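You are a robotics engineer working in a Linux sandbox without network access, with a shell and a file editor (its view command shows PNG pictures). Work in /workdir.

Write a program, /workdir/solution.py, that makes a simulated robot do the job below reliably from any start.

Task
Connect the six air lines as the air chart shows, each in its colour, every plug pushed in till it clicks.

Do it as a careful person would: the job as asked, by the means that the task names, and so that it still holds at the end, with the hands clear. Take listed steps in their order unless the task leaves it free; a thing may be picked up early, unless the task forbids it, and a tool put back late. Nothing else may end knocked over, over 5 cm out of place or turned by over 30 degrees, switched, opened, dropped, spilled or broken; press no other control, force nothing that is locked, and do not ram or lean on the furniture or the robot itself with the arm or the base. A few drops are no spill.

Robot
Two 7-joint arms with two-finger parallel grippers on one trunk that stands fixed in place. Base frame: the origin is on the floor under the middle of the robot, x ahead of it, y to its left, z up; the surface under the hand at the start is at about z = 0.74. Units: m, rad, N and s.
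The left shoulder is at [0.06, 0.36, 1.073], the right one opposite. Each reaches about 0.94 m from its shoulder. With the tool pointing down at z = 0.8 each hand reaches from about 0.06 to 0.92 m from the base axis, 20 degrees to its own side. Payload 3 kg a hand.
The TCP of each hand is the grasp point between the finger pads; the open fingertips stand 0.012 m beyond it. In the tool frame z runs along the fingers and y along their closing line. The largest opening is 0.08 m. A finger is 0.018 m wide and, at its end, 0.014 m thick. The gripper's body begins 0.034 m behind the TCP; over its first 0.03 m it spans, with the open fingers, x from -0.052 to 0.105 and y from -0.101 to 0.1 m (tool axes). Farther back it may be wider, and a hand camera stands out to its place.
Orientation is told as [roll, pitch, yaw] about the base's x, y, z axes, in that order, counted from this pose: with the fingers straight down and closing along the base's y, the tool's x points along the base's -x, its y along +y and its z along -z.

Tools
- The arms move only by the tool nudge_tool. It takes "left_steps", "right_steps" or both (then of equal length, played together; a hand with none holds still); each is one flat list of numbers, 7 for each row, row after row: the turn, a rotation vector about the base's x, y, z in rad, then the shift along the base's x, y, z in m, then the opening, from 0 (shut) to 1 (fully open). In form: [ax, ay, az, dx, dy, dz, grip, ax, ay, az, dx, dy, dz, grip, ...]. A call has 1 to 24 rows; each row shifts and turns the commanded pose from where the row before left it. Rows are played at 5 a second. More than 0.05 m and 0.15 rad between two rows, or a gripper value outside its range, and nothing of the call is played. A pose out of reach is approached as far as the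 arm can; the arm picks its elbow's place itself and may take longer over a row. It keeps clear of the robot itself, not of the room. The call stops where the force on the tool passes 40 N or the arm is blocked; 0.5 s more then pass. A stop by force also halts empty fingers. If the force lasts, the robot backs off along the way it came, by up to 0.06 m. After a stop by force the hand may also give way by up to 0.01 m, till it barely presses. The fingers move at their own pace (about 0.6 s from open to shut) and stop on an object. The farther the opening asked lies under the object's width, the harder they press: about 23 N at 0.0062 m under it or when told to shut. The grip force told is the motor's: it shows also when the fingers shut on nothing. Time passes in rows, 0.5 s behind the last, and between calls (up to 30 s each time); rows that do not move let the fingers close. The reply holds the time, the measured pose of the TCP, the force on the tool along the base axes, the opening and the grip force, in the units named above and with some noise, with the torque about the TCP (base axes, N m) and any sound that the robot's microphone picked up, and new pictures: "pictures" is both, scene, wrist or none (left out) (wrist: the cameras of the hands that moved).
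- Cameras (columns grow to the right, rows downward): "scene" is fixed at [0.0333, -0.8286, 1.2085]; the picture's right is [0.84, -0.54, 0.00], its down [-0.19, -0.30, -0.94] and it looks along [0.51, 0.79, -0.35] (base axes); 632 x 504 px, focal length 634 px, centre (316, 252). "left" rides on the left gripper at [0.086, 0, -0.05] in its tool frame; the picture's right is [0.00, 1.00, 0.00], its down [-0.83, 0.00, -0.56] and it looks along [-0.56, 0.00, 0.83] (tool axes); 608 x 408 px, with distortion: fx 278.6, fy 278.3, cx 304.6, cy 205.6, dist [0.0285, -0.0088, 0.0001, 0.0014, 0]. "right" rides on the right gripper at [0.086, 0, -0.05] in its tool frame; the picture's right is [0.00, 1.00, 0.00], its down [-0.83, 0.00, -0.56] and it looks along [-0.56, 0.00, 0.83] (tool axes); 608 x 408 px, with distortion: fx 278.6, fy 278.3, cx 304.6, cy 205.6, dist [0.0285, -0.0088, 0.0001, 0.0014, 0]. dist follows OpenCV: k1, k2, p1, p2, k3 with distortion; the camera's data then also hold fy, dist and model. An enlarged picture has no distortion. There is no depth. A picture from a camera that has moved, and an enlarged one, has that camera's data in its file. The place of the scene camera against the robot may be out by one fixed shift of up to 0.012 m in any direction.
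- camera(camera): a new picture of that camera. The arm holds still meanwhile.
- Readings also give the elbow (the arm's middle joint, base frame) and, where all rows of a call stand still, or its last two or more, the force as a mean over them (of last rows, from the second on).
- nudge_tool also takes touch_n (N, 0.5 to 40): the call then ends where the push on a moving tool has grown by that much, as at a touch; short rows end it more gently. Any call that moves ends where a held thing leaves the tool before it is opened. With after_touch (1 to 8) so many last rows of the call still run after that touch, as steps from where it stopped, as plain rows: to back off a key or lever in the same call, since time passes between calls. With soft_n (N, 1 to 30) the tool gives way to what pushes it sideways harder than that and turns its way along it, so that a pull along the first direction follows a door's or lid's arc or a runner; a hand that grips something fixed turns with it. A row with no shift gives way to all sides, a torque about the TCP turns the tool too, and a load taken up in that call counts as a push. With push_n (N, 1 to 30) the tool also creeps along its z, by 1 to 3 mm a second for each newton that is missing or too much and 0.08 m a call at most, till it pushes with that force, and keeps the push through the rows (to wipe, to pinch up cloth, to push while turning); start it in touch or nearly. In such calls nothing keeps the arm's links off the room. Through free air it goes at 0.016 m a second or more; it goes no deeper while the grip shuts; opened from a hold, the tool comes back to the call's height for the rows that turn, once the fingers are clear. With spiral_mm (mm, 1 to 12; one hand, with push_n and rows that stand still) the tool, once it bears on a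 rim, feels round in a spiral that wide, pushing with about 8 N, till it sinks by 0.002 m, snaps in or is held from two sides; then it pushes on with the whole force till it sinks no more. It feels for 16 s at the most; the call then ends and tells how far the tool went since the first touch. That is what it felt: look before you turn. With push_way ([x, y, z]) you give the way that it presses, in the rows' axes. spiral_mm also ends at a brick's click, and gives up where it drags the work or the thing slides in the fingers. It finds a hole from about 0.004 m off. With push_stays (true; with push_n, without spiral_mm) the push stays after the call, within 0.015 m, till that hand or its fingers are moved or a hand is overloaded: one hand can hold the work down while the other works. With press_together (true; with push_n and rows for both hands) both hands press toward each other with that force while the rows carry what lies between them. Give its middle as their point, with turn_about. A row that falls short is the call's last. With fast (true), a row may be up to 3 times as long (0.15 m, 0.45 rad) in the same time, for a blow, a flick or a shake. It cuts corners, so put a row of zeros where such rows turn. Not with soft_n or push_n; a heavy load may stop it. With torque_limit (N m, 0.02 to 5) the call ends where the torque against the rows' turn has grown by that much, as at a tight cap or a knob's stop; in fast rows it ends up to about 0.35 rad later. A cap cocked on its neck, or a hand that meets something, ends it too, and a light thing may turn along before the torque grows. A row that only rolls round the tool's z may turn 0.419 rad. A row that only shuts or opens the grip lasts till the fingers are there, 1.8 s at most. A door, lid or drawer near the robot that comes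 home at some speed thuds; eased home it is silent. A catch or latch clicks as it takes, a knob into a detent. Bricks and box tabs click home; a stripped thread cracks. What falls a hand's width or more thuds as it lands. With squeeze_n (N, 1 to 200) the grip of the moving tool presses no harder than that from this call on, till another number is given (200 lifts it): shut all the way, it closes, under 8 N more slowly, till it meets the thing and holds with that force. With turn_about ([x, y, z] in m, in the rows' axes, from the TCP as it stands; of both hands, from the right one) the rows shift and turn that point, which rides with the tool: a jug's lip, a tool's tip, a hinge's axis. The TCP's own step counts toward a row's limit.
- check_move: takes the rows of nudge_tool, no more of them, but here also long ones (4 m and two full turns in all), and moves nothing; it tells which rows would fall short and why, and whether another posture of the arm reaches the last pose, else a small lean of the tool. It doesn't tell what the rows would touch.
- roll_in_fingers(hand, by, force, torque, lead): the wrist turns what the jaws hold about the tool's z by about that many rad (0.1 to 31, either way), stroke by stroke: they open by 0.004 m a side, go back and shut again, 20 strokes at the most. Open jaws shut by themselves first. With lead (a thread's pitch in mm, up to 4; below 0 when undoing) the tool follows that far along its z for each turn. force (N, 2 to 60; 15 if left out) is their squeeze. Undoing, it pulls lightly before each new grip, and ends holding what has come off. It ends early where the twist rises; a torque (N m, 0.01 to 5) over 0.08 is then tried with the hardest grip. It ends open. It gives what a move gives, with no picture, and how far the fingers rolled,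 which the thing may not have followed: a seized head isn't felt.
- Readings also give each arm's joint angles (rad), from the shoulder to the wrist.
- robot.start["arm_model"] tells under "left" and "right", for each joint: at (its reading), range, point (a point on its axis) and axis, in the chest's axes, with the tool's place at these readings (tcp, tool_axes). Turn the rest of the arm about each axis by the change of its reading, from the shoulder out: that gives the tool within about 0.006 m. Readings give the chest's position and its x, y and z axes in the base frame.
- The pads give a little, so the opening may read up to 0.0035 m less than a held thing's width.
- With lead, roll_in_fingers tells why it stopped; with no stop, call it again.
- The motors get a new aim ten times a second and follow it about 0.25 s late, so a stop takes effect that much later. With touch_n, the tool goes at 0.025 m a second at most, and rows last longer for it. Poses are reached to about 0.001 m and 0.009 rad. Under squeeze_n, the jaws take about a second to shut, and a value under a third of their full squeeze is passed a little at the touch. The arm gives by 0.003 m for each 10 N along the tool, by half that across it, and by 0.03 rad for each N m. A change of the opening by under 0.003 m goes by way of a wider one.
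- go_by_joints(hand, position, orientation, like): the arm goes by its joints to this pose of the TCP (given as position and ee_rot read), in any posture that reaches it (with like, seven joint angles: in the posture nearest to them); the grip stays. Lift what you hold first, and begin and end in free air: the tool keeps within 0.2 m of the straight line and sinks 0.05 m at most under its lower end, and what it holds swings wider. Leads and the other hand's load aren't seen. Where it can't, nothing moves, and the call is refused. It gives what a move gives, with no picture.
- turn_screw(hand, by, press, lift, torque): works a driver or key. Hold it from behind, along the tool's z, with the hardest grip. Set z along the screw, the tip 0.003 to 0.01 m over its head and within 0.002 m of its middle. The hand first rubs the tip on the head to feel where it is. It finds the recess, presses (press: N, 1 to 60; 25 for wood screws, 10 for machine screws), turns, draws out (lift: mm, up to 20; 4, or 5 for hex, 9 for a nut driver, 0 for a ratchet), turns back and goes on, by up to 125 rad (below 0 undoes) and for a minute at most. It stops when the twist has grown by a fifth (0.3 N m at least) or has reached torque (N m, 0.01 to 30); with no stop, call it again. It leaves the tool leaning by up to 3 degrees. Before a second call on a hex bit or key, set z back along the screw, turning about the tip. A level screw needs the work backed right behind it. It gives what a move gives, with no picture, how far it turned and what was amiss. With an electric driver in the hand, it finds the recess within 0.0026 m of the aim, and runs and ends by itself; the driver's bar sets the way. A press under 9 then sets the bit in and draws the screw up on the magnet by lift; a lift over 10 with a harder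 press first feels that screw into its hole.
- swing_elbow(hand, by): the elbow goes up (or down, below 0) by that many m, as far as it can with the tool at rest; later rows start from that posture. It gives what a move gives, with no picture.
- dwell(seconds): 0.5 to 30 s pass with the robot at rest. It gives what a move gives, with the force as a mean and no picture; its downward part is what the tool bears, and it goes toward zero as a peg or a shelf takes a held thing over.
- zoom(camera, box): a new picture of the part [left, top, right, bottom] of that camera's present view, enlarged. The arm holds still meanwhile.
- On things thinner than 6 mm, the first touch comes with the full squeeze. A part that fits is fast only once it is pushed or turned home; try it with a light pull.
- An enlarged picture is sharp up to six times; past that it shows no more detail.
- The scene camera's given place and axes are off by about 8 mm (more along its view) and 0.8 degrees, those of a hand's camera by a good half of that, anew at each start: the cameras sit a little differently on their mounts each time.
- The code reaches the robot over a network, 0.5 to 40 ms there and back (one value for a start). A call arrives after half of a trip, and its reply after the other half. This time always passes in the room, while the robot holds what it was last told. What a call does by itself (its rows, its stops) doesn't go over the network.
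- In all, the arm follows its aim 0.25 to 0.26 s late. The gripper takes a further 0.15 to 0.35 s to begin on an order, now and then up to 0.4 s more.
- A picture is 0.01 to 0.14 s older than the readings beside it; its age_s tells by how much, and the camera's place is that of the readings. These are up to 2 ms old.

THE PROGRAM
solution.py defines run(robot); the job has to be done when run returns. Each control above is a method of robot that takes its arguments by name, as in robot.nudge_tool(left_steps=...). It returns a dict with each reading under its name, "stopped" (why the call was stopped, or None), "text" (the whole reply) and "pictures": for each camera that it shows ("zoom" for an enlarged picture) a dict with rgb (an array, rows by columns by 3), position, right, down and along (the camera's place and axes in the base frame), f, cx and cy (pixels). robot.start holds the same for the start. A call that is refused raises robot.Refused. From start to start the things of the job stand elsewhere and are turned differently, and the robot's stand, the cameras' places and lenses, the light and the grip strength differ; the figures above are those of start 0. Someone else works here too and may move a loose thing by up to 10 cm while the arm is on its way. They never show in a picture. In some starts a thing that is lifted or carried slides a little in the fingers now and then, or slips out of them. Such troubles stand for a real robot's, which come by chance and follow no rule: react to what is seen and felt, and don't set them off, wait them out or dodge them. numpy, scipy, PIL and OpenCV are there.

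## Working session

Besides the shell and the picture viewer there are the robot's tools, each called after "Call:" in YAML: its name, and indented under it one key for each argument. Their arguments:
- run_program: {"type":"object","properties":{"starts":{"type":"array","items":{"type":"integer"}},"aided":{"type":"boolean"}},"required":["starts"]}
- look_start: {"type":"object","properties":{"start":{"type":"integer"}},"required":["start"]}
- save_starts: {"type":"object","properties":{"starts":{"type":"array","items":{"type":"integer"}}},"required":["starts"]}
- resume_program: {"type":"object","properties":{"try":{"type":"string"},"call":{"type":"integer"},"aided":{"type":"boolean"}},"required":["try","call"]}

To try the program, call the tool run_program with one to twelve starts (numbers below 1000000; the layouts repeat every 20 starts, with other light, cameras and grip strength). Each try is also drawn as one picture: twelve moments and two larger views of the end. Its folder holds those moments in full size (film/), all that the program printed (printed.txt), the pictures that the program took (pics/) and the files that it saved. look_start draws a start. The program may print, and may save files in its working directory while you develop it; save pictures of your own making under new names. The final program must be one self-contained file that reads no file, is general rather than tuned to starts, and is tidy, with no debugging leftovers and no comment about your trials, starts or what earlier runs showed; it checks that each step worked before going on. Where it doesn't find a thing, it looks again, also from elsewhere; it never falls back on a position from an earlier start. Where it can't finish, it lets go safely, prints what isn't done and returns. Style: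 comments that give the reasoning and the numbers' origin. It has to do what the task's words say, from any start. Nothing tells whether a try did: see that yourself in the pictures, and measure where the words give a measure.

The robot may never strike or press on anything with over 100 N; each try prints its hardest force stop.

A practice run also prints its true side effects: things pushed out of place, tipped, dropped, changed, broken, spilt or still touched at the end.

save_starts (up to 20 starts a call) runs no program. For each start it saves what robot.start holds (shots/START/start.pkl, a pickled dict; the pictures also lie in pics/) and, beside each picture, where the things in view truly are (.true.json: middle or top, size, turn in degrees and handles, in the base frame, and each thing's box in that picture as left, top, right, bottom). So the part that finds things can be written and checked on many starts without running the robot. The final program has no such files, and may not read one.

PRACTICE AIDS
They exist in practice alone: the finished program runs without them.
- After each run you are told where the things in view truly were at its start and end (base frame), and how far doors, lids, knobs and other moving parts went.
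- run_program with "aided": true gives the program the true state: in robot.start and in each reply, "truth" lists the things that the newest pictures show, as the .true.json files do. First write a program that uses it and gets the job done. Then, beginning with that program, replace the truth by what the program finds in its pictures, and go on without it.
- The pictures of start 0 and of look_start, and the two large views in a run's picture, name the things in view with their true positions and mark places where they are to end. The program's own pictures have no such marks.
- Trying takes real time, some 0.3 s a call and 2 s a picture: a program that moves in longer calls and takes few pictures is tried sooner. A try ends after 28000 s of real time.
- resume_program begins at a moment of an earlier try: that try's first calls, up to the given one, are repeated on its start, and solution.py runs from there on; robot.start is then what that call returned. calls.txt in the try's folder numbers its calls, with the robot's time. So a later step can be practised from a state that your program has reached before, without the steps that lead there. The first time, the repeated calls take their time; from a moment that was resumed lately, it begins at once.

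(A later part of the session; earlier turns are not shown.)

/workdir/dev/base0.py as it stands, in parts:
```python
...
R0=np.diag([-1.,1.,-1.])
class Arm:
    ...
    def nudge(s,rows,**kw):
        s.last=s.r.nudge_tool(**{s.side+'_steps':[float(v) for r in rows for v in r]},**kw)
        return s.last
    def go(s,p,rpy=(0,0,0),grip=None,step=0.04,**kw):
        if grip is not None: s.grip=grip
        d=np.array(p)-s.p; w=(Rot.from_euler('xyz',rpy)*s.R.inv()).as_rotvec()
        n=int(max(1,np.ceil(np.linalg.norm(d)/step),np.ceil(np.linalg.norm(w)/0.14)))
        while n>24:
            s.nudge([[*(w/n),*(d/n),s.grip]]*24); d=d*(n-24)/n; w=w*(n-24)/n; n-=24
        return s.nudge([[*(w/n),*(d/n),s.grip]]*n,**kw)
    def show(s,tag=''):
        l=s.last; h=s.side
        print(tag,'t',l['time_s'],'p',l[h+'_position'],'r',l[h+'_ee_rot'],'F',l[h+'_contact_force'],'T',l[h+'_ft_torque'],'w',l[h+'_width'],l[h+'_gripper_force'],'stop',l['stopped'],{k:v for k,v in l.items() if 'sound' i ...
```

View /workdir/v/w.png

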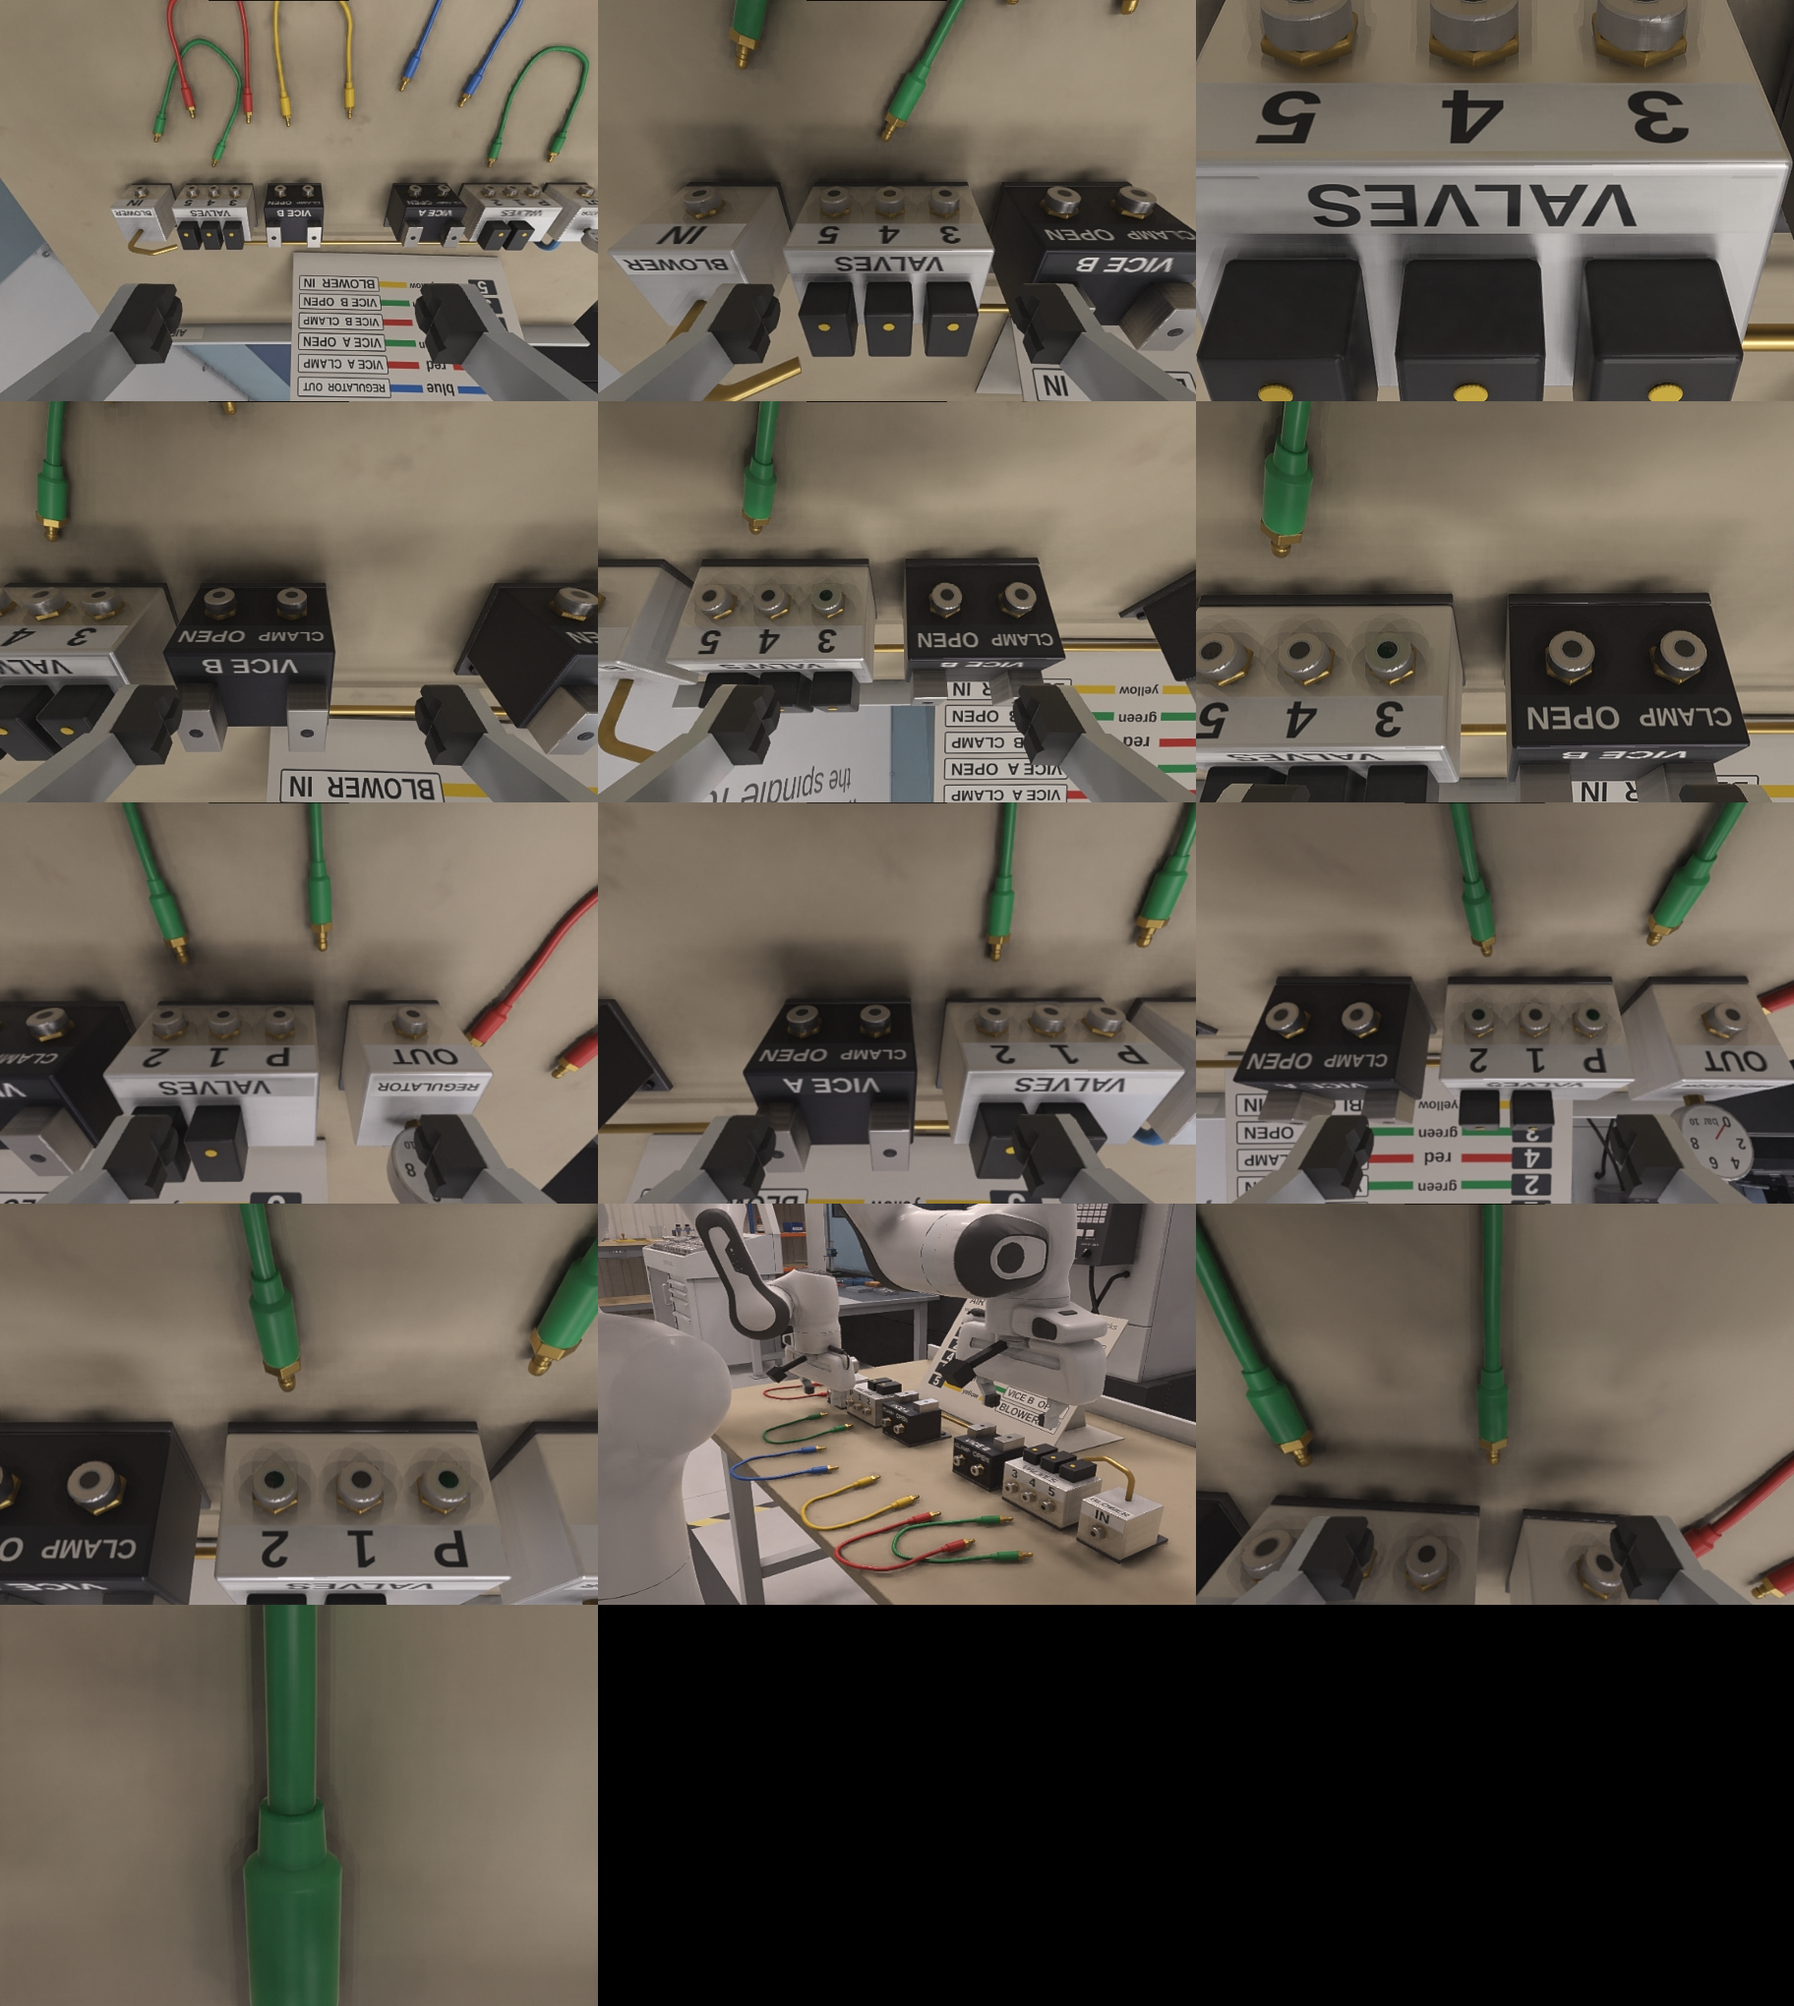

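```bash
cd /workdir; cat > dev/cam0.py <<'EOF'
import numpy as np,cv2
def ray(p,uv):
    K=np.array([[p['f'],0,p['cx']],[0,p.get('fy',p['f']),p['cy']],[0,0,1.]])
    n=cv2.undistortPoints(np.array(uv,float).reshape(-1,1,2),K,np.array(p.get('dist',np.zeros(5)),float)).reshape(-1,2)
    d=n[:,:1]*np.array(p['right'])+n[:,1:]*np.array(p['down'])+np.array(p['along'])
    return d/np.linalg.norm(d,axis=1,keepdims=True)
def tri(obs):
    A=np.zeros((3,3));b=np.zeros(3)
    for p,uv in obs:
        d=ray(p,uv)[0];M=np.eye(3)-np.outer(d,d);A+=M;b+=M@np.array(p['position'])
    x=np.linalg.solve(A,b)
    return x,[round(1000*np.linalg.norm(np.cross(x-p['position'],ray(p,uv)[0])),1) for p,uv in obs]
def onplane(p,uv,ax,v):
    d=ray(p,uv)[0];o=np.array(p['position']);return o+d*(v-o[ax])/d[ax]
EOF
python -c "
import sys;sys.path.insert(0,'dev')
from cam0 import *
import pickle
np.set_printoptions(precision=4,suppress=True)
o=pickle.load(open('runs/002_start0/out.pkl','rb'))
P=[p for r in o for k,p in r['pictures'].items()]
def m(i,x,y): return (P[i],(x*1.0022-608*(i%3),y*1.002-408*(i//3)))
print('5',*tri([m(1,846,197),m(4,720,604),m(0,194,190)]))
print('4',*tri([m(1,903,197),m(4,779,604),m(3,42,605)]))
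print('3',*tri([m(1,959,197),m(4,838,604),m(3,103,605)]))
print('Bo',*tri([m(1,1077,198),m(4,959,604),m(3,222,604)]))
print('Bc',*tri([m(1,1154,198),m(4,1036,604),m(3,296,604)]))
print('Ao',*tri([m(7,813,1028),m(8,1300,1030)]))
print('Ac',*tri([m(7,887,1028),m(8,1378,1030),m(6,47,1035)]))
print('2',*tri([m(7,1008,1028),m(8,1499,1030),m(6,169,1031)]))
print('1',*tri([m(7,1066,1028),m(8,1558,1030),m(6,227,1031)]))
print('P',*tri([m(7,1125,1028),m(8,1616,1030),m(6,284,1030)]))
print('O',*tri([m(8,1753,1030),m(6,418,1030)]))
print('IN',onplane(*m(1,708,197),0,0.6))
print('valve top front corner',*tri([m(1,1008,254),m(4,882,668),m(3,170,643)]))
print('viceB top front corner',*tri([m(4,1080,668),m(3,339,656)]))
print('viceB bottom front corner',*tri([m(4,1054,567),m(3,330,592)]))
print('vice jaw top dot',*tri([m(1,1191,337),m(3,199,744)]))
print('solenoid 3 dot',*tri([m(1,966,332),m(3,67,741)]))
print(o[1]['truth'].__class__)
"
```

```text
5 [ 0.5453 -0.3722  0.7718] [np.float64(2.6), np.float64(0.5), np.float64(2.7)]
4 [ 0.5451 -0.3369  0.775 ] [np.float64(1.5), np.float64(2.7), np.float64(2.6)]
3 [ 0.5456 -0.302   0.7744] [np.float64(1.5), np.float64(2.3), np.float64(1.9)]
Bo [ 0.5454 -0.23    0.7747] [np.float64(2.0), np.float64(2.2), np.float64(1.2)]
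Bc [ 0.5452 -0.1845  0.7751] [np.float64(2.1), np.float64(2.1), np.float64(1.2)]
Ao [ 0.5541 -0.0194  0.782 ] [np.float64(1.8), np.float64(1.8)]
Ac [0.5556 0.0257 0.7826] [np.float64(1.6), np.float64(2.2), np.float64(2.6)]
2 [0.5538 0.0994 0.7834] [np.float64(1.5), np.float64(2.0), np.float64(1.6)]
1 [0.554  0.1346 0.7832] [np.float64(1.2), np.float64(2.0), np.float64(1.8)]
P [0.5537 0.1694 0.7831] [np.float64(1.4), np.float64(2.0), np.float64(1.7)]
O [0.5553 0.2518 0.7808] [np.float64(1.3), np.float64(1.3)]
IN [ 0.6    -0.5279  0.6904]
valve top front corner [ 0.5691 -0.2707  0.7973] [np.float64(3.4), np.float64(9.3), np.float64(12.2)]
viceB top front corner [ 0.5581 -0.1615  0.808 ] [np.float64(0.1), np.float64(0.1)]
viceB bottom front corner [ 0.558  -0.1603  0.7373] [np.float64(1.2), np.float64(1.2)]
vice jaw top dot [ 0.5581 -0.2216  0.8581] [np.float64(0.2), np.float64(0.2)]
solenoid 3 dot [ 0.5898 -0.3021  0.8374] [np.float64(0.2), np.float64(0.2)]
<class 'list'>
```

```bash
cd /workdir; cat > dev/t_row.py <<'EOF'
import numpy as np,cv2,pickle,time
from scipy import ndimage as ndi
def project(p,X):
    R=np.array([p['right'],p['down'],p['along']]);c=(X-np.array(p['position']))@R.T
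    z=np.maximum(c[...,2],1e-3);x=c[...,0]/z;y=c[...,1]/z
    k1,k2,p1,p2,_=p.get('dist',np.zeros(5));r2=np.minimum(x*x+y*y,3);g=1+k1*r2+k2*r2*r2
    return np.stack([p['cx']+p['f']*(x*g+2*p1*x*y+p2*(r2+2*x*x)),p['cy']+p.get('fy',p['f'])*(y*g+p1*(r2+2*y*y)+2*p2*x*y)],-1)
def samp(im,p,X):
    uv=project(p,X).astype(np.float32);return cv2.remap(im,uv[...,0],uv[...,1],cv2.INTER_LINEAR,borderValue=np.nan)
OFF=np.array([0,-.082,-.117,-.152,-.226,-.271,-.435,-.480,-.552,-.587,-.622,-.705])
for s in range(20):
    d=pickle.load(open(f'shots/{s}/start.pkl','rb'))
    for c in ['left','right']:
        p=d['pictures'][c];g=np.log(p['rgb'].mean(2).astype(np.float32)+10)
        xs=np.arange(.45,.85,.001);ys=np.arange(-.6,.6,.001)
        X=np.stack([*np.meshgrid(xs,ys,indexing='ij'),np.full((len(xs),len(ys)),.778)],-1)
        inner=samp(g,p,X)
        ring=np.array([samp(g,p,X+.0055*np.array([0,np.cos(a),np.sin(a)])) for a in np.arange(8)*np.pi/4])
        S=np.nan_to_num(np.sort(ring,0)[1]-inner).clip(0,.5)
        S=ndi.maximum_filter(S,(5,7))
        best=(0,)
        for yaw in np.arange(-.15,.151,.005):
            T=np.zeros_like(S)
            for o in OFF:
                T+=ndi.shift(S,(round(np.sin(yaw)*(o+.35)*1000),-round(np.cos(yaw)*(o+.35)*1000)),order=0) if 0 else np.roll(S,(round(np.sin(yaw)*(o+.35)*1000),-round(np.cos(yaw)*(o+.35)*1000)),(0,1))
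            i,j=np.unravel_index(T.argmax(),T.shape)
            if T[i,j]>best[0]:best=(T[i,j],xs[i],ys[j],yaw)
        print(s,c,np.round(best,3),end='   ')
    print()
EOF
python dev/t_row.py
```

```text
0 left [ 2.531  0.773 -0.347 -0.085]   0 right [ 3.797  0.541 -0.098 -0.005]   
1 left [ 2.78   0.6   -0.003 -0.015]   1 right [2.667 0.627 0.009 0.02 ]   
2 left [3.513 0.647 0.05  0.   ]   2 right [2.02  0.688 0.046 0.   ]   
3 left [ 3.216  0.822  0.172 -0.11 ]   3 right [2.676 0.829 0.232 0.015]   
4 left [ 3.289  0.655 -0.052 -0.015]   4 right [ 3.446  0.65  -0.049 -0.01 ]   
5 left [1.871 0.599 0.006 0.045]   5 right [ 2.611  0.703 -0.038  0.105]   
6 left [ 1.477  0.804 -0.078  0.11 ]   6 right [ 1.978  0.56  -0.111 -0.145]   
7 left [ 4.472  0.647  0.052 -0.005]   7 right [ 4.292  0.65   0.042 -0.005]   
8 left [ 2.638  0.653  0.008 -0.005]   8 right [ 2.258  0.724 -0.082 -0.02 ]   
9 left [1.796 0.752 0.195 0.145]   9 right [ 2.107  0.698 -0.094  0.01 ]   
10 left [ 2.46   0.547 -0.047 -0.015]   10 right [ 2.381  0.848  0.218 -0.13 ]   
11 left [1.571 0.589 0.334 0.005]   11 right [2.96  0.835 0.061 0.02 ]   
12 left [2.965 0.782 0.156 0.06 ]   12 right [ 5.078e+00  6.010e-01 -9.700e-02 -5.000e-03]   
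13 left [ 3.838  0.654 -0.148 -0.005]   13 right [ 3.095  0.65  -0.146 -0.01 ]   
14 left [ 2.852  0.604 -0.058 -0.01 ]   14 right [ 2.299  0.603 -0.048 -0.005]   
15 left [ 2.719  0.601 -0.049 -0.015]   15 right [ 2.237  0.621 -0.058  0.015]   
16 left [ 1.845  0.527 -0.018 -0.03 ]   16 right [ 2.124e+00  8.290e-01  1.000e-03 -4.500e-02]   
17 left [ 2.16   0.599  0.004 -0.015]   17 right [ 2.369  0.635 -0.043  0.   ]   
18 left [2.308 0.586 0.004 0.02 ]   18 right [ 2.302  0.589 -0.118  0.005]   
19 left [ 2.66e+00  7.02e-01 -1.00e-03  0.00e+00]   19 right [ 4.742  0.701  0.01  -0.015]   
```

```bash
cd /workdir; cat dev/base0.py > solution.py; cat >> solution.py <<'EOF'
def run(robot):
    R=Arm(robot,'right'); L=Arm(robot,'left')
    out=[]
    cam_t=np.array([0.086,0,-0.05]); cam_a=np.array([-0.5619,0,0.8272])
    def view(A,target,dist,rpy):
        M=Rot.from_euler('xyz',rpy).as_matrix()@R0
        c=np.array(target)-dist*(M@cam_a)
        p=c-M@cam_t
        A.go(p,rpy); A.nudge([[0]*6+[1]]); A.show()
        r=robot.camera(camera=A.side); r['side']=A.side; out.append(r)
        r=robot.zoom(camera=A.side,box=[152,60,456,264]); r['side']=A.side; out.append(r)
    for A,y in ((R,-0.30),(L,0.10)):
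        t=[0.55,y,0.778]
        view(A,t,0.22,(0,-0.3,0))
        view(A,t,0.2,(0,-0.35,0.6))
        view(A,t,0.2,(0,-0.35,-0.6))
        view(A,t,0.2,(0.4,-0.35,0))
        view(A,t,0.2,(-0.4,-0.35,0))
        view(A,t,0.22,(0,0.05,0))
        view(A,t,0.16,(0,-0.6,0))
        A.go([0.4,y+(0.25 if y>0 else -0.1),1.05],(0,0.45,0),pictures='wrist'); A.last['side']='over';out.append(A.last)
    pickle.dump(out,open('out.pkl','wb'))
EOF
```

```text
(no output)
```

Call:
run_program:
  starts: [0]

```text
start 0: the program ran to its end; ended at 41 s after 58 calls; force stops 0; side effects: none; picture: runs/003_start0/film.png
truly, at the start (base frame, m): blue air line middle [0.315, 0.012, 0.744]; blue air plug middle [0.413, 0.034, 0.747], turned -104.0 degrees; blue air plug middle [0.391, -0.053, 0.747], turned -104.0 degrees; red air line middle [0.518, 0.391, 0.744]; red air plug middle [0.617, 0.407, 0.747], turned -108.0 degrees; red air plug middle [0.589, 0.321, 0.747], turned -107.0 degrees; green air line middle [0.415, 0.139, 0.744]; green air plug middle [0.499, 0.194, 0.747], turned -84.0 degrees; green air plug middle [0.508, 0.104, 0.747], turned -84.0 degrees; red air line middle [0.342, -0.308, 0.746]; red air plug middle [0.435, -0.272, 0.747], turned -94.0 degrees; red air plug middle [0.427, -0.353, 0.747], turned -90.0 degrees; green air line middle [0.409, -0.326, 0.744]; green air plug middle [0.509, -0.327, 0.747], turned -118.0 degrees; green air plug middle [0.466, -0.407, 0.747], turned -117.0 degrees; yellow air line middle [0.345, -0.184, 0.744]
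truly, at the end (base frame, m): blue air line middle [0.315, 0.012, 0.744]; blue air plug middle [0.413, 0.034, 0.747], turned -104.0 degrees; blue air plug middle [0.391, -0.053, 0.747], turned -104.0 degrees; red air line middle [0.518, 0.391, 0.744]; red air plug middle [0.617, 0.407, 0.747], turned -108.0 degrees; red air plug middle [0.589, 0.321, 0.747], turned -107.0 degrees; green air line middle [0.415, 0.139, 0.744]; green air plug middle [0.499, 0.194, 0.747], turned -84.0 degrees; green air plug middle [0.508, 0.104, 0.747], turned -84.0 degrees; red air line middle [0.342, -0.308, 0.746]; red air plug middle [0.435, -0.272, 0.747], turned -94.0 degrees; red air plug middle [0.427, -0.353, 0.747], turned -90.0 degrees; green air line middle [0.409, -0.326, 0.744]; green air plug middle [0.509, -0.327, 0.747], turned -118.0 degrees; green air plug middle [0.466, -0.407, 0.747], turned -117.0 degrees; yellow air line middle [0.345, -0.184, 0.744]
 t 2.3 p [0.4753, -0.2989, 0.8927] r [0.002, -0.302, 0.004] F [-0.3, -0.7, 0.3] T [0.02, 0.01, 0.01] w 0.0799 0.1 stop None {}
 t 4.6 p [0.4966, -0.3374, 0.8773] r [-0.002, -0.347, 0.599] F [0.1, -0.7, 0.8] T [-0.01, 0.0, 0.05] w 0.0799 0.0 stop None {}
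 t 7.8 p [0.4969, -0.2638, 0.8772] r [0.003, -0.351, -0.606] F [-0.1, 0.8, 0.4] T [0.0, -0.01, 0.02] w 0.0799 0.0 stop None {}
 t 10.9 p [0.4878, -0.3456, 0.8691] r [0.398, -0.356, 0.002] F [0.7, -0.2, 0.1] T [0.0, -0.01, -0.02] w 0.0799 0.1 stop None {}
 t 13.3 p [0.4896, -0.2544, 0.8697] r [-0.396, -0.345, -0.005] F [0.1, -0.5, -0.7] T [0.0, -0.01, 0.02] w 0.0799 0.0 stop None {}
 t 15.4 p [0.5187, -0.2997, 0.9113] r [-0.004, 0.044, 0.005] F [0.3, 0.0, -0.3] T [-0.01, 0.06, 0.03] w 0.0799 0.1 stop None {}
 t 17.9 p [0.5003, -0.2999, 0.844] r [-0.002, -0.595, -0.002] F [0.1, 0.2, -0.2] T [0.01, -0.02, -0.01] w 0.0799 0.1 stop None {}
 t 23.3 p [0.4742, 0.0999, 0.893] r [0.002, -0.297, -0.002] F [0.2, -0.3, 0.5] T [0.01, -0.01, 0.01] w 0.0801 0.1 stop None {}
 t 25.6 p [0.4975, 0.064, 0.8774] r [0.0, -0.354, 0.6] F [-0.6, 0.1, 0.4] T [0.0, -0.01, -0.02] w 0.0801 0.1 stop None {}
 t 28.6 p [0.4963, 0.1364, 0.8777] r [-0.004, -0.349, -0.595] F [-0.9, -0.3, -0.1] T [-0.04, -0.02, 0.03] w 0.0801 0.0 stop None {}
 t 31.1 p [0.4886, 0.055, 0.8681] r [0.4, -0.351, -0.004] F [0.1, 0.3, 0.1] T [0.02, 0.02, -0.02] w 0.0801 0.1 stop None {}
 t 33.6 p [0.4884, 0.1447, 0.869] r [-0.396, -0.346, -0.002] F [0.8, -0.4, -0.2] T [0.01, 0.02, 0.02] w 0.0801 0.0 stop None {}
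 t 36.1 p [0.5197, 0.0992, 0.9117] r [-0.005, 0.045, 0.004] F [-0.2, 0.0, -0.4] T [-0.03, 0.0, -0.01] w 0.0801 0.0 stop None {}
 t 38.5 p [0.5, 0.1012, 0.8442] r [0.009, -0.597, -0.005] F [-0.5, -0.4, 0.0] T [-0.02, 0.02, 0.01] w 0.0801 0.1 stop None {}
```

```bash
cd /workdir; cat > dev/t_rect.py <<'EOF'
import numpy as np,cv2,pickle,time
exec(open('dev/t_row.py').read().split('OFF=')[0])
o=pickle.load(open('runs/003_start0/out.pkl','rb'))
rows=[]
for r in o:
    if r['side']=='over' or 'zoom' not in r['pictures']: continue
    p=r['pictures']['zoom']
    yc=-0.3 if r['side']=='right' else 0.1
    ys=yc+np.arange(.16,-.16,-.00035);zs=np.arange(.795,.76,-.00035)
    Z,Y=np.meshgrid(zs,ys,indexing='ij');X=np.stack([Y*0+.55,Y,Z],-1)
    rows.append(samp(p['rgb'],p,X)[:,:,::-1])
a=np.hstack([np.vstack(rows[:7]),np.vstack(rows[7:])])
ov=np.hstack([list(r['pictures'].values())[0]['rgb'][:,:,::-1] for r in o if r['side']=='over'])
ov=cv2.resize(ov,(a.shape[1],a.shape[1]*408//1216))
cv2.imwrite('v/w.png',np.vstack([a,ov]))
EOF
python dev/t_rect.py
```

```text
(no output)
```

View /workdir/v/w.png

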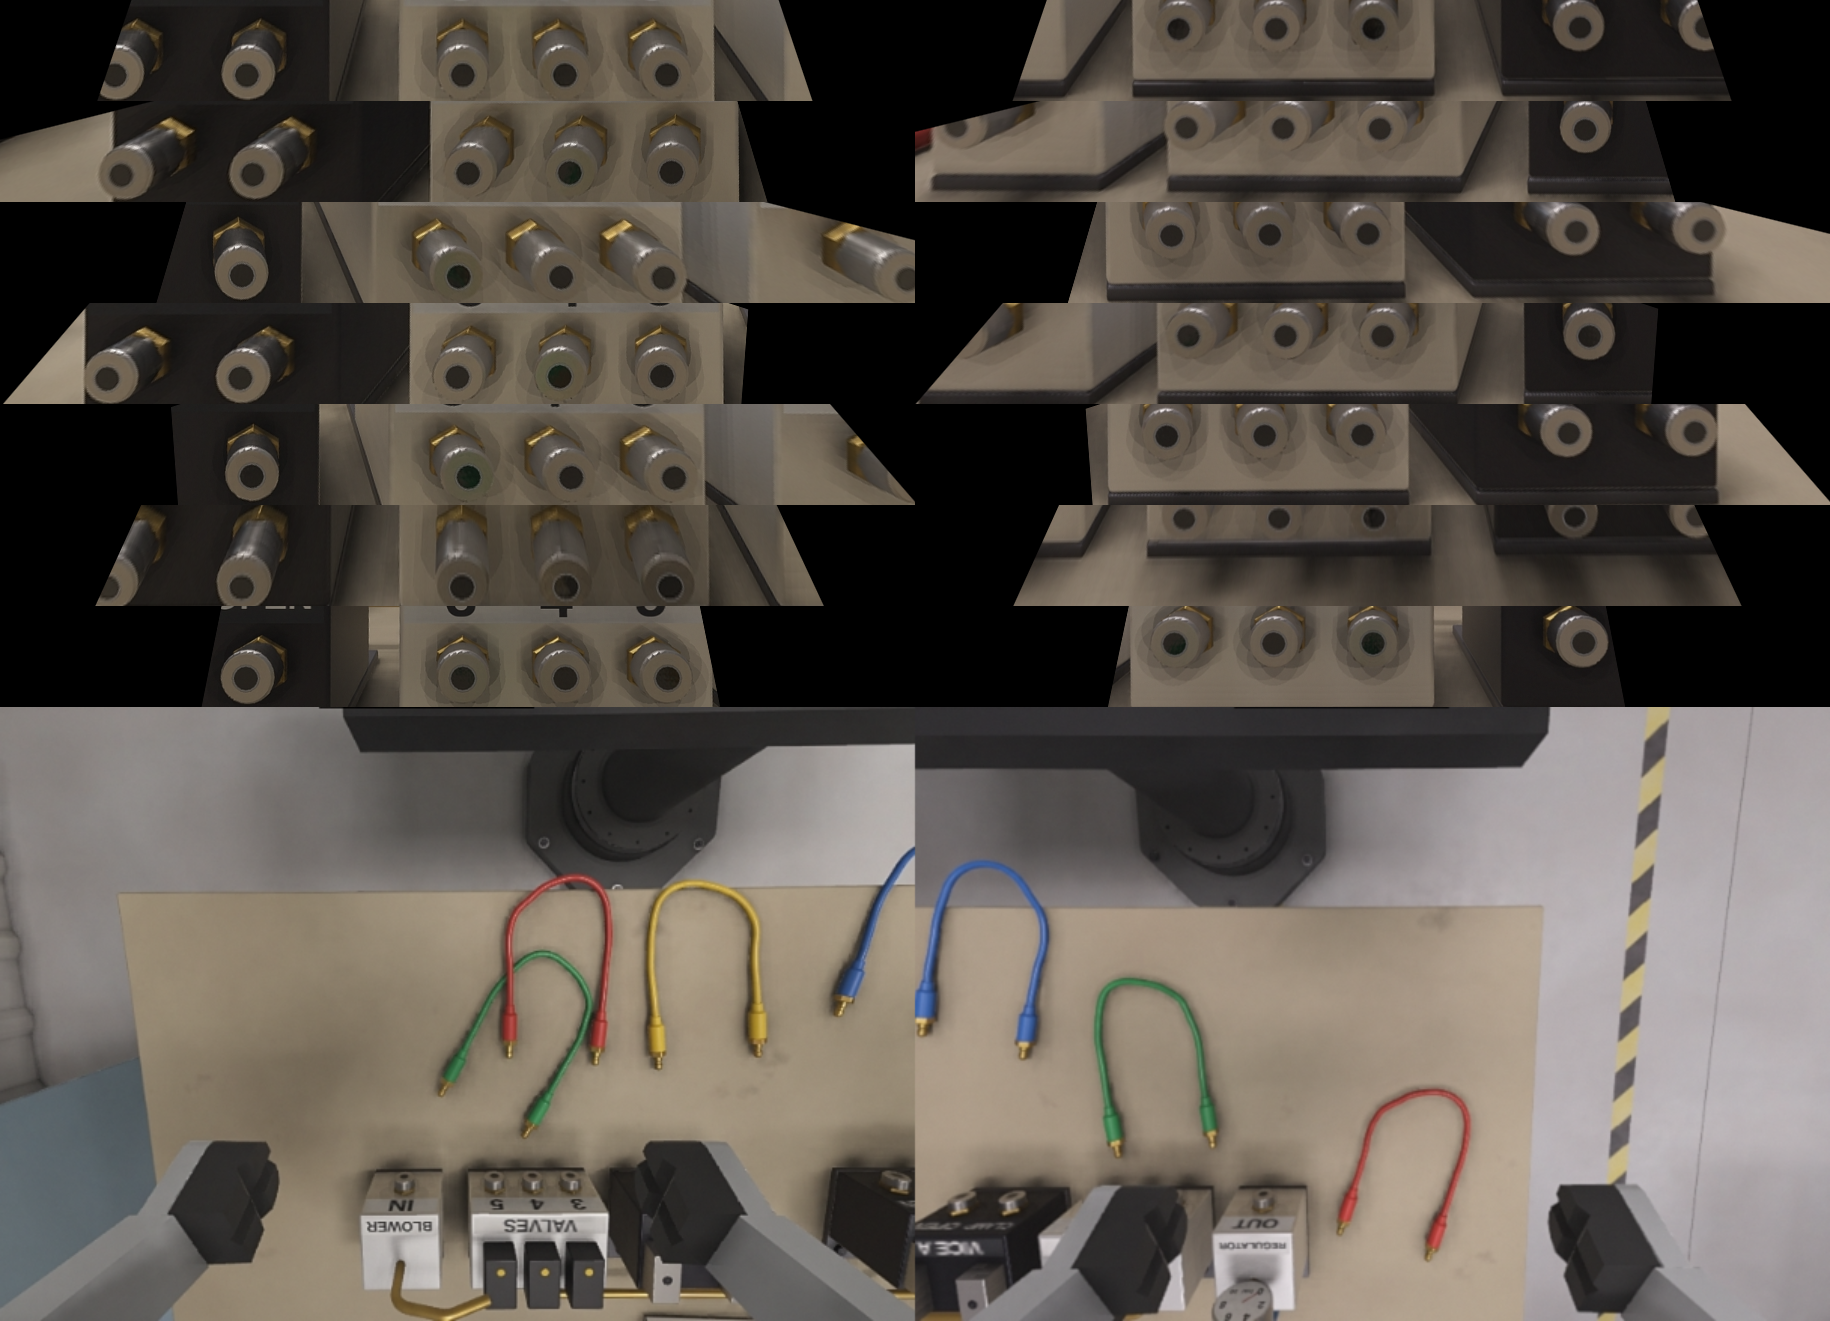

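```bash
cd /workdir; cat > dev/t_ba.py <<'EOF'
import numpy as np,cv2,pickle,time,sys
from scipy.optimize import least_squares
from scipy.spatial.transform import Rotation as Rot
from scipy import ndimage as ndi
np.set_printoptions(precision=4,suppress=True,linewidth=150)
exec(open('dev/t_row.py').read().split('OFF=')[0])
OFF=np.array([0,-.082,-.117,-.152,-.226,-.271,-.435,-.480,-.552,-.587,-.622,-.705])
def bores(p,ports):
    g=p['rgb'].mean(2).astype(np.float32);h=.0005
    x0=ports[0,0]
    ys=np.arange(ports[:,1].min()-.04,ports[:,1].max()+.04,h);zs=ports[0,2]+np.arange(-.035,.035,h)
    Z,Y=np.meshgrid(zs,ys,indexing='ij');X=np.stack([Y*0+x0,Y,Z],-1)
    im=samp(g,p,X);bad=np.isnan(im);im[bad]=0
    k=np.arange(-14,15)*h;r=np.hypot(*np.meshgrid(k,k))
    T=np.clip((r-.004)/.0008+.5,0,1).astype(np.float32);M=(r<.0072).astype(np.float32)
    S=np.nan_to_num(cv2.matchTemplate(im,T,cv2.TM_CCOEFF_NORMED,mask=M),nan=0,posinf=0,neginf=0);S=np.pad(S,14)
    S[ndi.maximum_filter(bad,29)]=0
    Sm=ndi.maximum_filter(np.clip(S-.5,0,None),9)
    Tt=sum(np.roll(Sm,-int(round((y-ports[0,1])/h)),1) for y in ports[:,1])
    j0=int(round((ports[0,1]-ys[0])/h));Tt[:,:j0-30]=0;Tt[:,j0+31:]=0
    i,j=np.unravel_index(ndi.gaussian_filter(Tt,2).argmax(),Tt.shape);out={}
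    for n,P in enumerate(ports):
        jj=j+int(round((P[1]-ports[0,1])/h));a,b=max(i-8,0),max(jj-8,0);w=S[a:i+9,b:jj+9]
        u,v=np.unravel_index(w.argmax(),w.shape)
        if w[u,v]<.75: continue
        c=X[a+u,b+v].copy()
        an=np.arange(32)*np.pi/16;D=np.stack([an*0,np.cos(an),np.sin(an)],1);rr=np.arange(.002,.006,.0001)
        for it in range(2):
            prof=samp(g,p,c+D[:,None]*rr[None,:,None]);gr=np.clip(np.gradient(ndi.gaussian_filter1d(prof,2,axis=1),axis=1),0,None)**2
            re=(gr*rr).sum(1)/(gr.sum(1)+1e-9)
            A=np.c_[D[:,1:],np.ones(32)];s=np.linalg.lstsq(A,re,rcond=None)[0];c[1:]+=s[:2]
        out[n]=(project(p,c),w[u,v],s[2],np.std(A@s-re))
    return out
def fix(p,c):
    q=dict(p);R=np.array([p['right'],p['down'],p['along']]).T;U,_,V=np.linalg.svd(R);R=U@V
    q['position']=p['position']+R@c[:3];R=R@Rot.from_rotvec(c[3:6]).as_matrix();q['right'],q['down'],q['along']=R.T
    if len(c)>6: q['f']=p['f']*(1+c[6]);q['fy']=p.get('fy',p['f'])*(1+c[6])
    return q
if __name__=='__main__':
  o=pickle.load(open('runs/003_start0/out.pkl','rb'))
  ports=np.array([[.55,.252+d,.778] for d in OFF])
  for side in ['right','left']:
   for kind in ['zoom',side,None]:
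    obs=[]
    for r in o:
        if r['side']!=side: continue
        k,p=list(r['pictures'].items())[0]
        if kind and k!=kind: continue
        b=bores(p,ports)
        obs+=[(p,n,v[0],v[1:]) for n,v in b.items() if v[3]<.0002]
    ids=sorted({n for _,n,_,_ in obs})
    for nc in (6,7):
      def res(x):
        P={n:np.array([x[nc],x[nc+2+i],x[nc+1]]) for i,n in enumerate(ids)}
        return np.concatenate([(project(fix(p,x[:nc]),P[n])-uv)/p['f']*278 for p,n,uv,_ in obs])
      s=least_squares(res,np.r_[np.zeros(nc),.55,.778,ports[ids,1]],loss='soft_l1',f_scale=.3,x_scale=.01)
      print(side,kind,len(obs),'rms px',np.sqrt(np.mean(s.fun**2)).round(3),'cam',s.x[:nc]*1000,'\n     ',ids,s.x[nc:],'r',np.median([v[3][1] for v in obs]).round(5))
EOF
python dev/t_ba.py
```

```text
right zoom 29 rms px 0.114 cam [  0.8926   3.8081   8.8268 -10.8097  -0.9077   0.0293] 
      [6, 7, 8, 9, 10, 11] [ 0.5522  0.7752 -0.1854 -0.2292 -0.301  -0.335  -0.369  -0.4502] r 0.00408
right zoom 29 rms px 0.11 cam [  0.8722   3.9126   8.907  -10.5534  -0.7483   0.0942  -8.0632] 
      [6, 7, 8, 9, 10, 11] [ 0.5522  0.7753 -0.1844 -0.2287 -0.301  -0.3352 -0.3694 -0.4517] r 0.00408
right right 32 rms px 0.131 cam [  0.8453   3.9272   8.607  -11.6278  -0.1717   0.0949] 
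      [6, 7, 8, 9, 10, 11] [ 0.5523  0.7753 -0.1852 -0.2292 -0.3011 -0.3351 -0.3691 -0.4501] r 0.00406
right right 32 rms px 0.129 cam [  0.6882   3.9429   8.8064 -11.5497   0.7643   0.1845  -2.6322] 
      [6, 7, 8, 9, 10, 11] [ 0.5522  0.7753 -0.1849 -0.229  -0.301  -0.3351 -0.3691 -0.4501] r 0.00406
right None 61 rms px 0.178 cam [  0.8216   3.8796   8.7528 -11.2254  -0.3435  -0.4637] 
      [6, 7, 8, 9, 10, 11] [ 0.5523  0.7753 -0.1853 -0.2292 -0.3011 -0.335  -0.369  -0.45  ] r 0.00408
right None 61 rms px 0.178 cam [  0.7728   3.901    8.8201 -11.1367  -0.0379  -0.432   -1.3464] 
      [6, 7, 8, 9, 10, 11] [ 0.5522  0.7753 -0.1852 -0.2291 -0.301  -0.335  -0.369  -0.4501] r 0.00408
left zoom 29 rms px 0.132 cam [ 0.5565 -2.5066  8.4187 12.485   4.6261  2.4931] 
      [1, 2, 3, 4, 5] [ 0.553   0.776   0.1694  0.1354  0.1013  0.0292 -0.0147] r 0.00384
left zoom 29 rms px 0.131 cam [ 0.5733 -2.4609  8.4614 12.8655  4.61    2.4677 -5.7014] 
      [1, 2, 3, 4, 5] [ 0.553   0.7761  0.1698  0.1355  0.1013  0.0288 -0.0154] r 0.00384
left left 41 rms px 0.13 cam [ 0.3851 -2.7022  8.0984 10.8149  5.8918  2.4884] 
      [0, 1, 2, 3, 4, 5, 6, 7] [ 0.553   0.7759  0.2511  0.1695  0.1353  0.1012  0.029  -0.0151 -0.1841 -0.2281] r 0.00383
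left left 41 rms px 0.125 cam [ 0.4221 -2.6291  8.1766 11.1064  5.746   2.4717 -3.2348] 
      [0, 1, 2, 3, 4, 5, 6, 7] [ 0.553   0.776   0.2514  0.1697  0.1354  0.1012  0.0289 -0.0153 -0.1852 -0.2295] r 0.00383
left None 70 rms px 0.191 cam [ 0.4422 -2.6999  8.2193 11.2949  5.2636  2.5248] 
      [0, 1, 2, 3, 4, 5, 6, 7] [ 0.553   0.7759  0.2508  0.1695  0.1353  0.1012  0.0291 -0.0151 -0.1844 -0.2285] r 0.00383
left None 70 rms px 0.187 cam [ 0.4542 -2.6232  8.2866 11.6298  5.2447  2.5046 -3.7692] 
      [0, 1, 2, 3, 4, 5, 6, 7] [ 0.553   0.776   0.2513  0.1697  0.1354  0.1012  0.0288 -0.0154 -0.1858 -0.2302] r 0.00383
```

```bash
cd /workdir; sed -i 's/^OFF=np.array(\[0,-.082.*/OFF=np.array([.35,.269,.235,.201,.129,.085,-.085,-.129,-.201,-.235,-.269,-.35])-.352/' dev/t_ba.py; sed -i "s/return np.stack(\[p\['cx'\]+/return np.stack([p['cx']-.5+/; s/,p\['cy'\]+p.get/,p['cy']-.5+p.get/" dev/t_row.py; python dev/t_ba.py | grep -A1 None; cat > dev/t_plug.py <<'EOF'
import sys;sys.path.insert(0,'dev')
from t_ba import *
o=pickle.load(open('runs/002_start0/out.pkl','rb'))
P=[p for r in o for k,p in r['pictures'].items()]
cal=np.array([0.44,-2.6,8.3,11.3,5.2,2.5])/1000
ims=[]
for i,c,a in [(10,[.499,.194],6),(6,[.499,.194],6),(6,[.508,.104],6),(11,[.499,.194],6)]:
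    p=P[i]
    if p['rgb'].shape[1]!=608: p=P[9]
    p=fix(p,cal);a=np.radians(a);d=np.array([np.cos(a),np.sin(a),0]);n=np.array([-d[1],d[0],0])
    S,T=np.meshgrid(np.arange(-.05,.05,.0001),np.arange(-.012,.012,.0001))
    im=samp(p['rgb'],p,np.array([*c,.7465])+S[...,None]*d+T[...,None]*n)[:,:,::-1].copy()
    for k in range(0,1000,50): cv2.line(im,(k,0),(k,30 if k%100 else 50),(255,255,255),1); cv2.putText(im,str(k//10-50),(k+2,20),0,.4,(255,255,255))
    cv2.line(im,(0,120),(1000,120),(255,255,255),1)
    ims.append(im)
cv2.imwrite('v/w.png',np.vstack(ims))
EOF
python dev/t_plug.py
```

```text
right None 50 rms px 0.128 cam [ 1.0359  4.008   8.4054 -9.4553 -2.5901  0.1709] 
      [6, 7, 8, 9, 10] [ 0.5523  0.7753 -0.1854 -0.2291 -0.301  -0.3351 -0.3691] r 0.00406
right None 50 rms px 0.123 cam [ 0.9987  4.0868  8.468  -9.1929 -2.4264  0.1411 -8.7153] 
      [6, 7, 8, 9, 10] [ 0.5522  0.7753 -0.1843 -0.2285 -0.301  -0.3354 -0.3697] r 0.00406
--
left None 73 rms px 0.143 cam [ 0.4233 -2.5973  7.9869 12.8397  4.0617  2.5322] 
      [0, 1, 2, 3, 4, 5, 6, 7] [ 0.5531  0.776   0.2509  0.1695  0.1354  0.1012  0.0289 -0.0152 -0.185  -0.2293] r 0.00383
left None 73 rms px 0.14 cam [ 0.4294 -2.5472  8.0342 13.0824  4.0647  2.5239 -2.6207] 
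      [0, 1, 2, 3, 4, 5, 6, 7] [ 0.553   0.776   0.2512  0.1697  0.1354  0.1012  0.0288 -0.0154 -0.1859 -0.2305] r 0.00383
```

View /workdir/v/w.png

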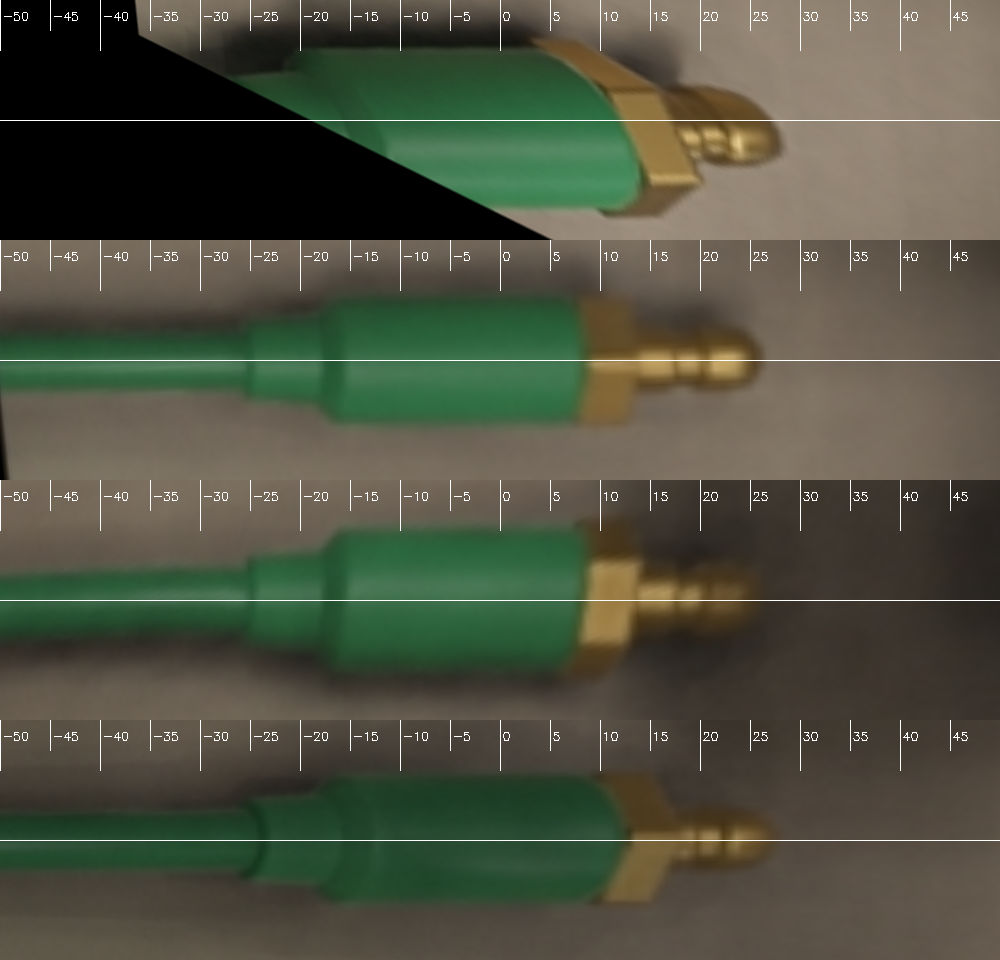

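```bash
cd /workdir; cat dev/base0.py > solution.py; cat >> solution.py <<'EOF'
def plugs(r,col):
    for t in r.get('truth',[]):
        if col in t['name'] and t['centre'][1]>-.15: print('     ',t['name'],t['centre'],t.get('yaw'),t.get('tilt'),t.get('top_z'))
def run(robot):
    R=Arm(robot,'right'); L=Arm(robot,'left')
    out=[]
    def snap(tag):
        r=robot.camera(camera='left'); out.append(r)
        r=robot.camera(camera='right'); out.append(r); print(tag); plugs(r,'green')
    R.go([0.46,-0.19,0.90],(0,-0.3,1.45)); R.show()
    a=np.radians(6); d=np.array([np.cos(a),np.sin(a),0])
    g=np.array([.499,.194,.753])-.007*d
    L.go(g+[0,0,.06],(0,0,a),grip=.4); L.go(g+[0,0,.01],(0,0,a));L.go(g,(0,0,a),touch_n=6); L.show('down')
    L.nudge([[0]*6+[0]]); L.grip=0; L.show('shut')
    snap('gripped')
    L.go(g+[0,0,.029],(0,0,a)); L.show('lift')
    p=np.array([.553-.032-.010,.1012,.782])
    L.go(p,step=.02); L.go(p); L.show('front')
    snap('front')
    z=robot.zoom(camera='left',box=[204,240,404,374]); out.append(z)
    z=robot.zoom(camera='right',box=[204,100,404,234]); out.append(z)
    L.go(p+[.008,0,0]); L.show()
    for i in range(22):
        r=L.nudge([[0,0,0,.001,0,0,0]]); L.show(i)
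        extra=[l for l in r['text'].split('\n') if not l.startswith(('left','right','chest','time'))]
        if extra: print(extra,[k for k in r if not k.startswith(('left','right','chest'))])
        if abs(r['left_contact_force'][0])>32 or r['stopped']: break
    snap('in')
    L.nudge([[0]*6+[.25]]); L.grip=.25; L.show('open')
    L.go(L.p+[-.01,0,.05]); L.go([.42,.15,.95],(0,.3,0),grip=1); snap('off')
    out.append(robot.camera(camera='scene'))
    pickle.dump(out,open('out.pkl','wb'))
EOF
cat > dev/mont.py <<'EOF'
import pickle,cv2,numpy as np,glob,sys
f=sorted(glob.glob('runs/*/out.pkl'))[-1] if len(sys.argv)<2 else sys.argv[1]
o=pickle.load(open(f,'rb'))
ims=[cv2.resize(p['rgb'][::(1 if k=='scene' else -1),::(1 if k=='scene' else -1),::-1],(532,357),interpolation=cv2.INTER_AREA) for r in o for k,p in r['pictures'].items()]
for i,im in enumerate(ims): cv2.putText(im,str(i),(5,25),0,.8,(0,255,255),2)
while len(ims)%3: ims.append(ims[0]*0)
cv2.imwrite('v/w.png',np.vstack([np.hstack(ims[i:i+3]) for i in range(0,len(ims),3)]))
EOF
```

```text
(no output)
```

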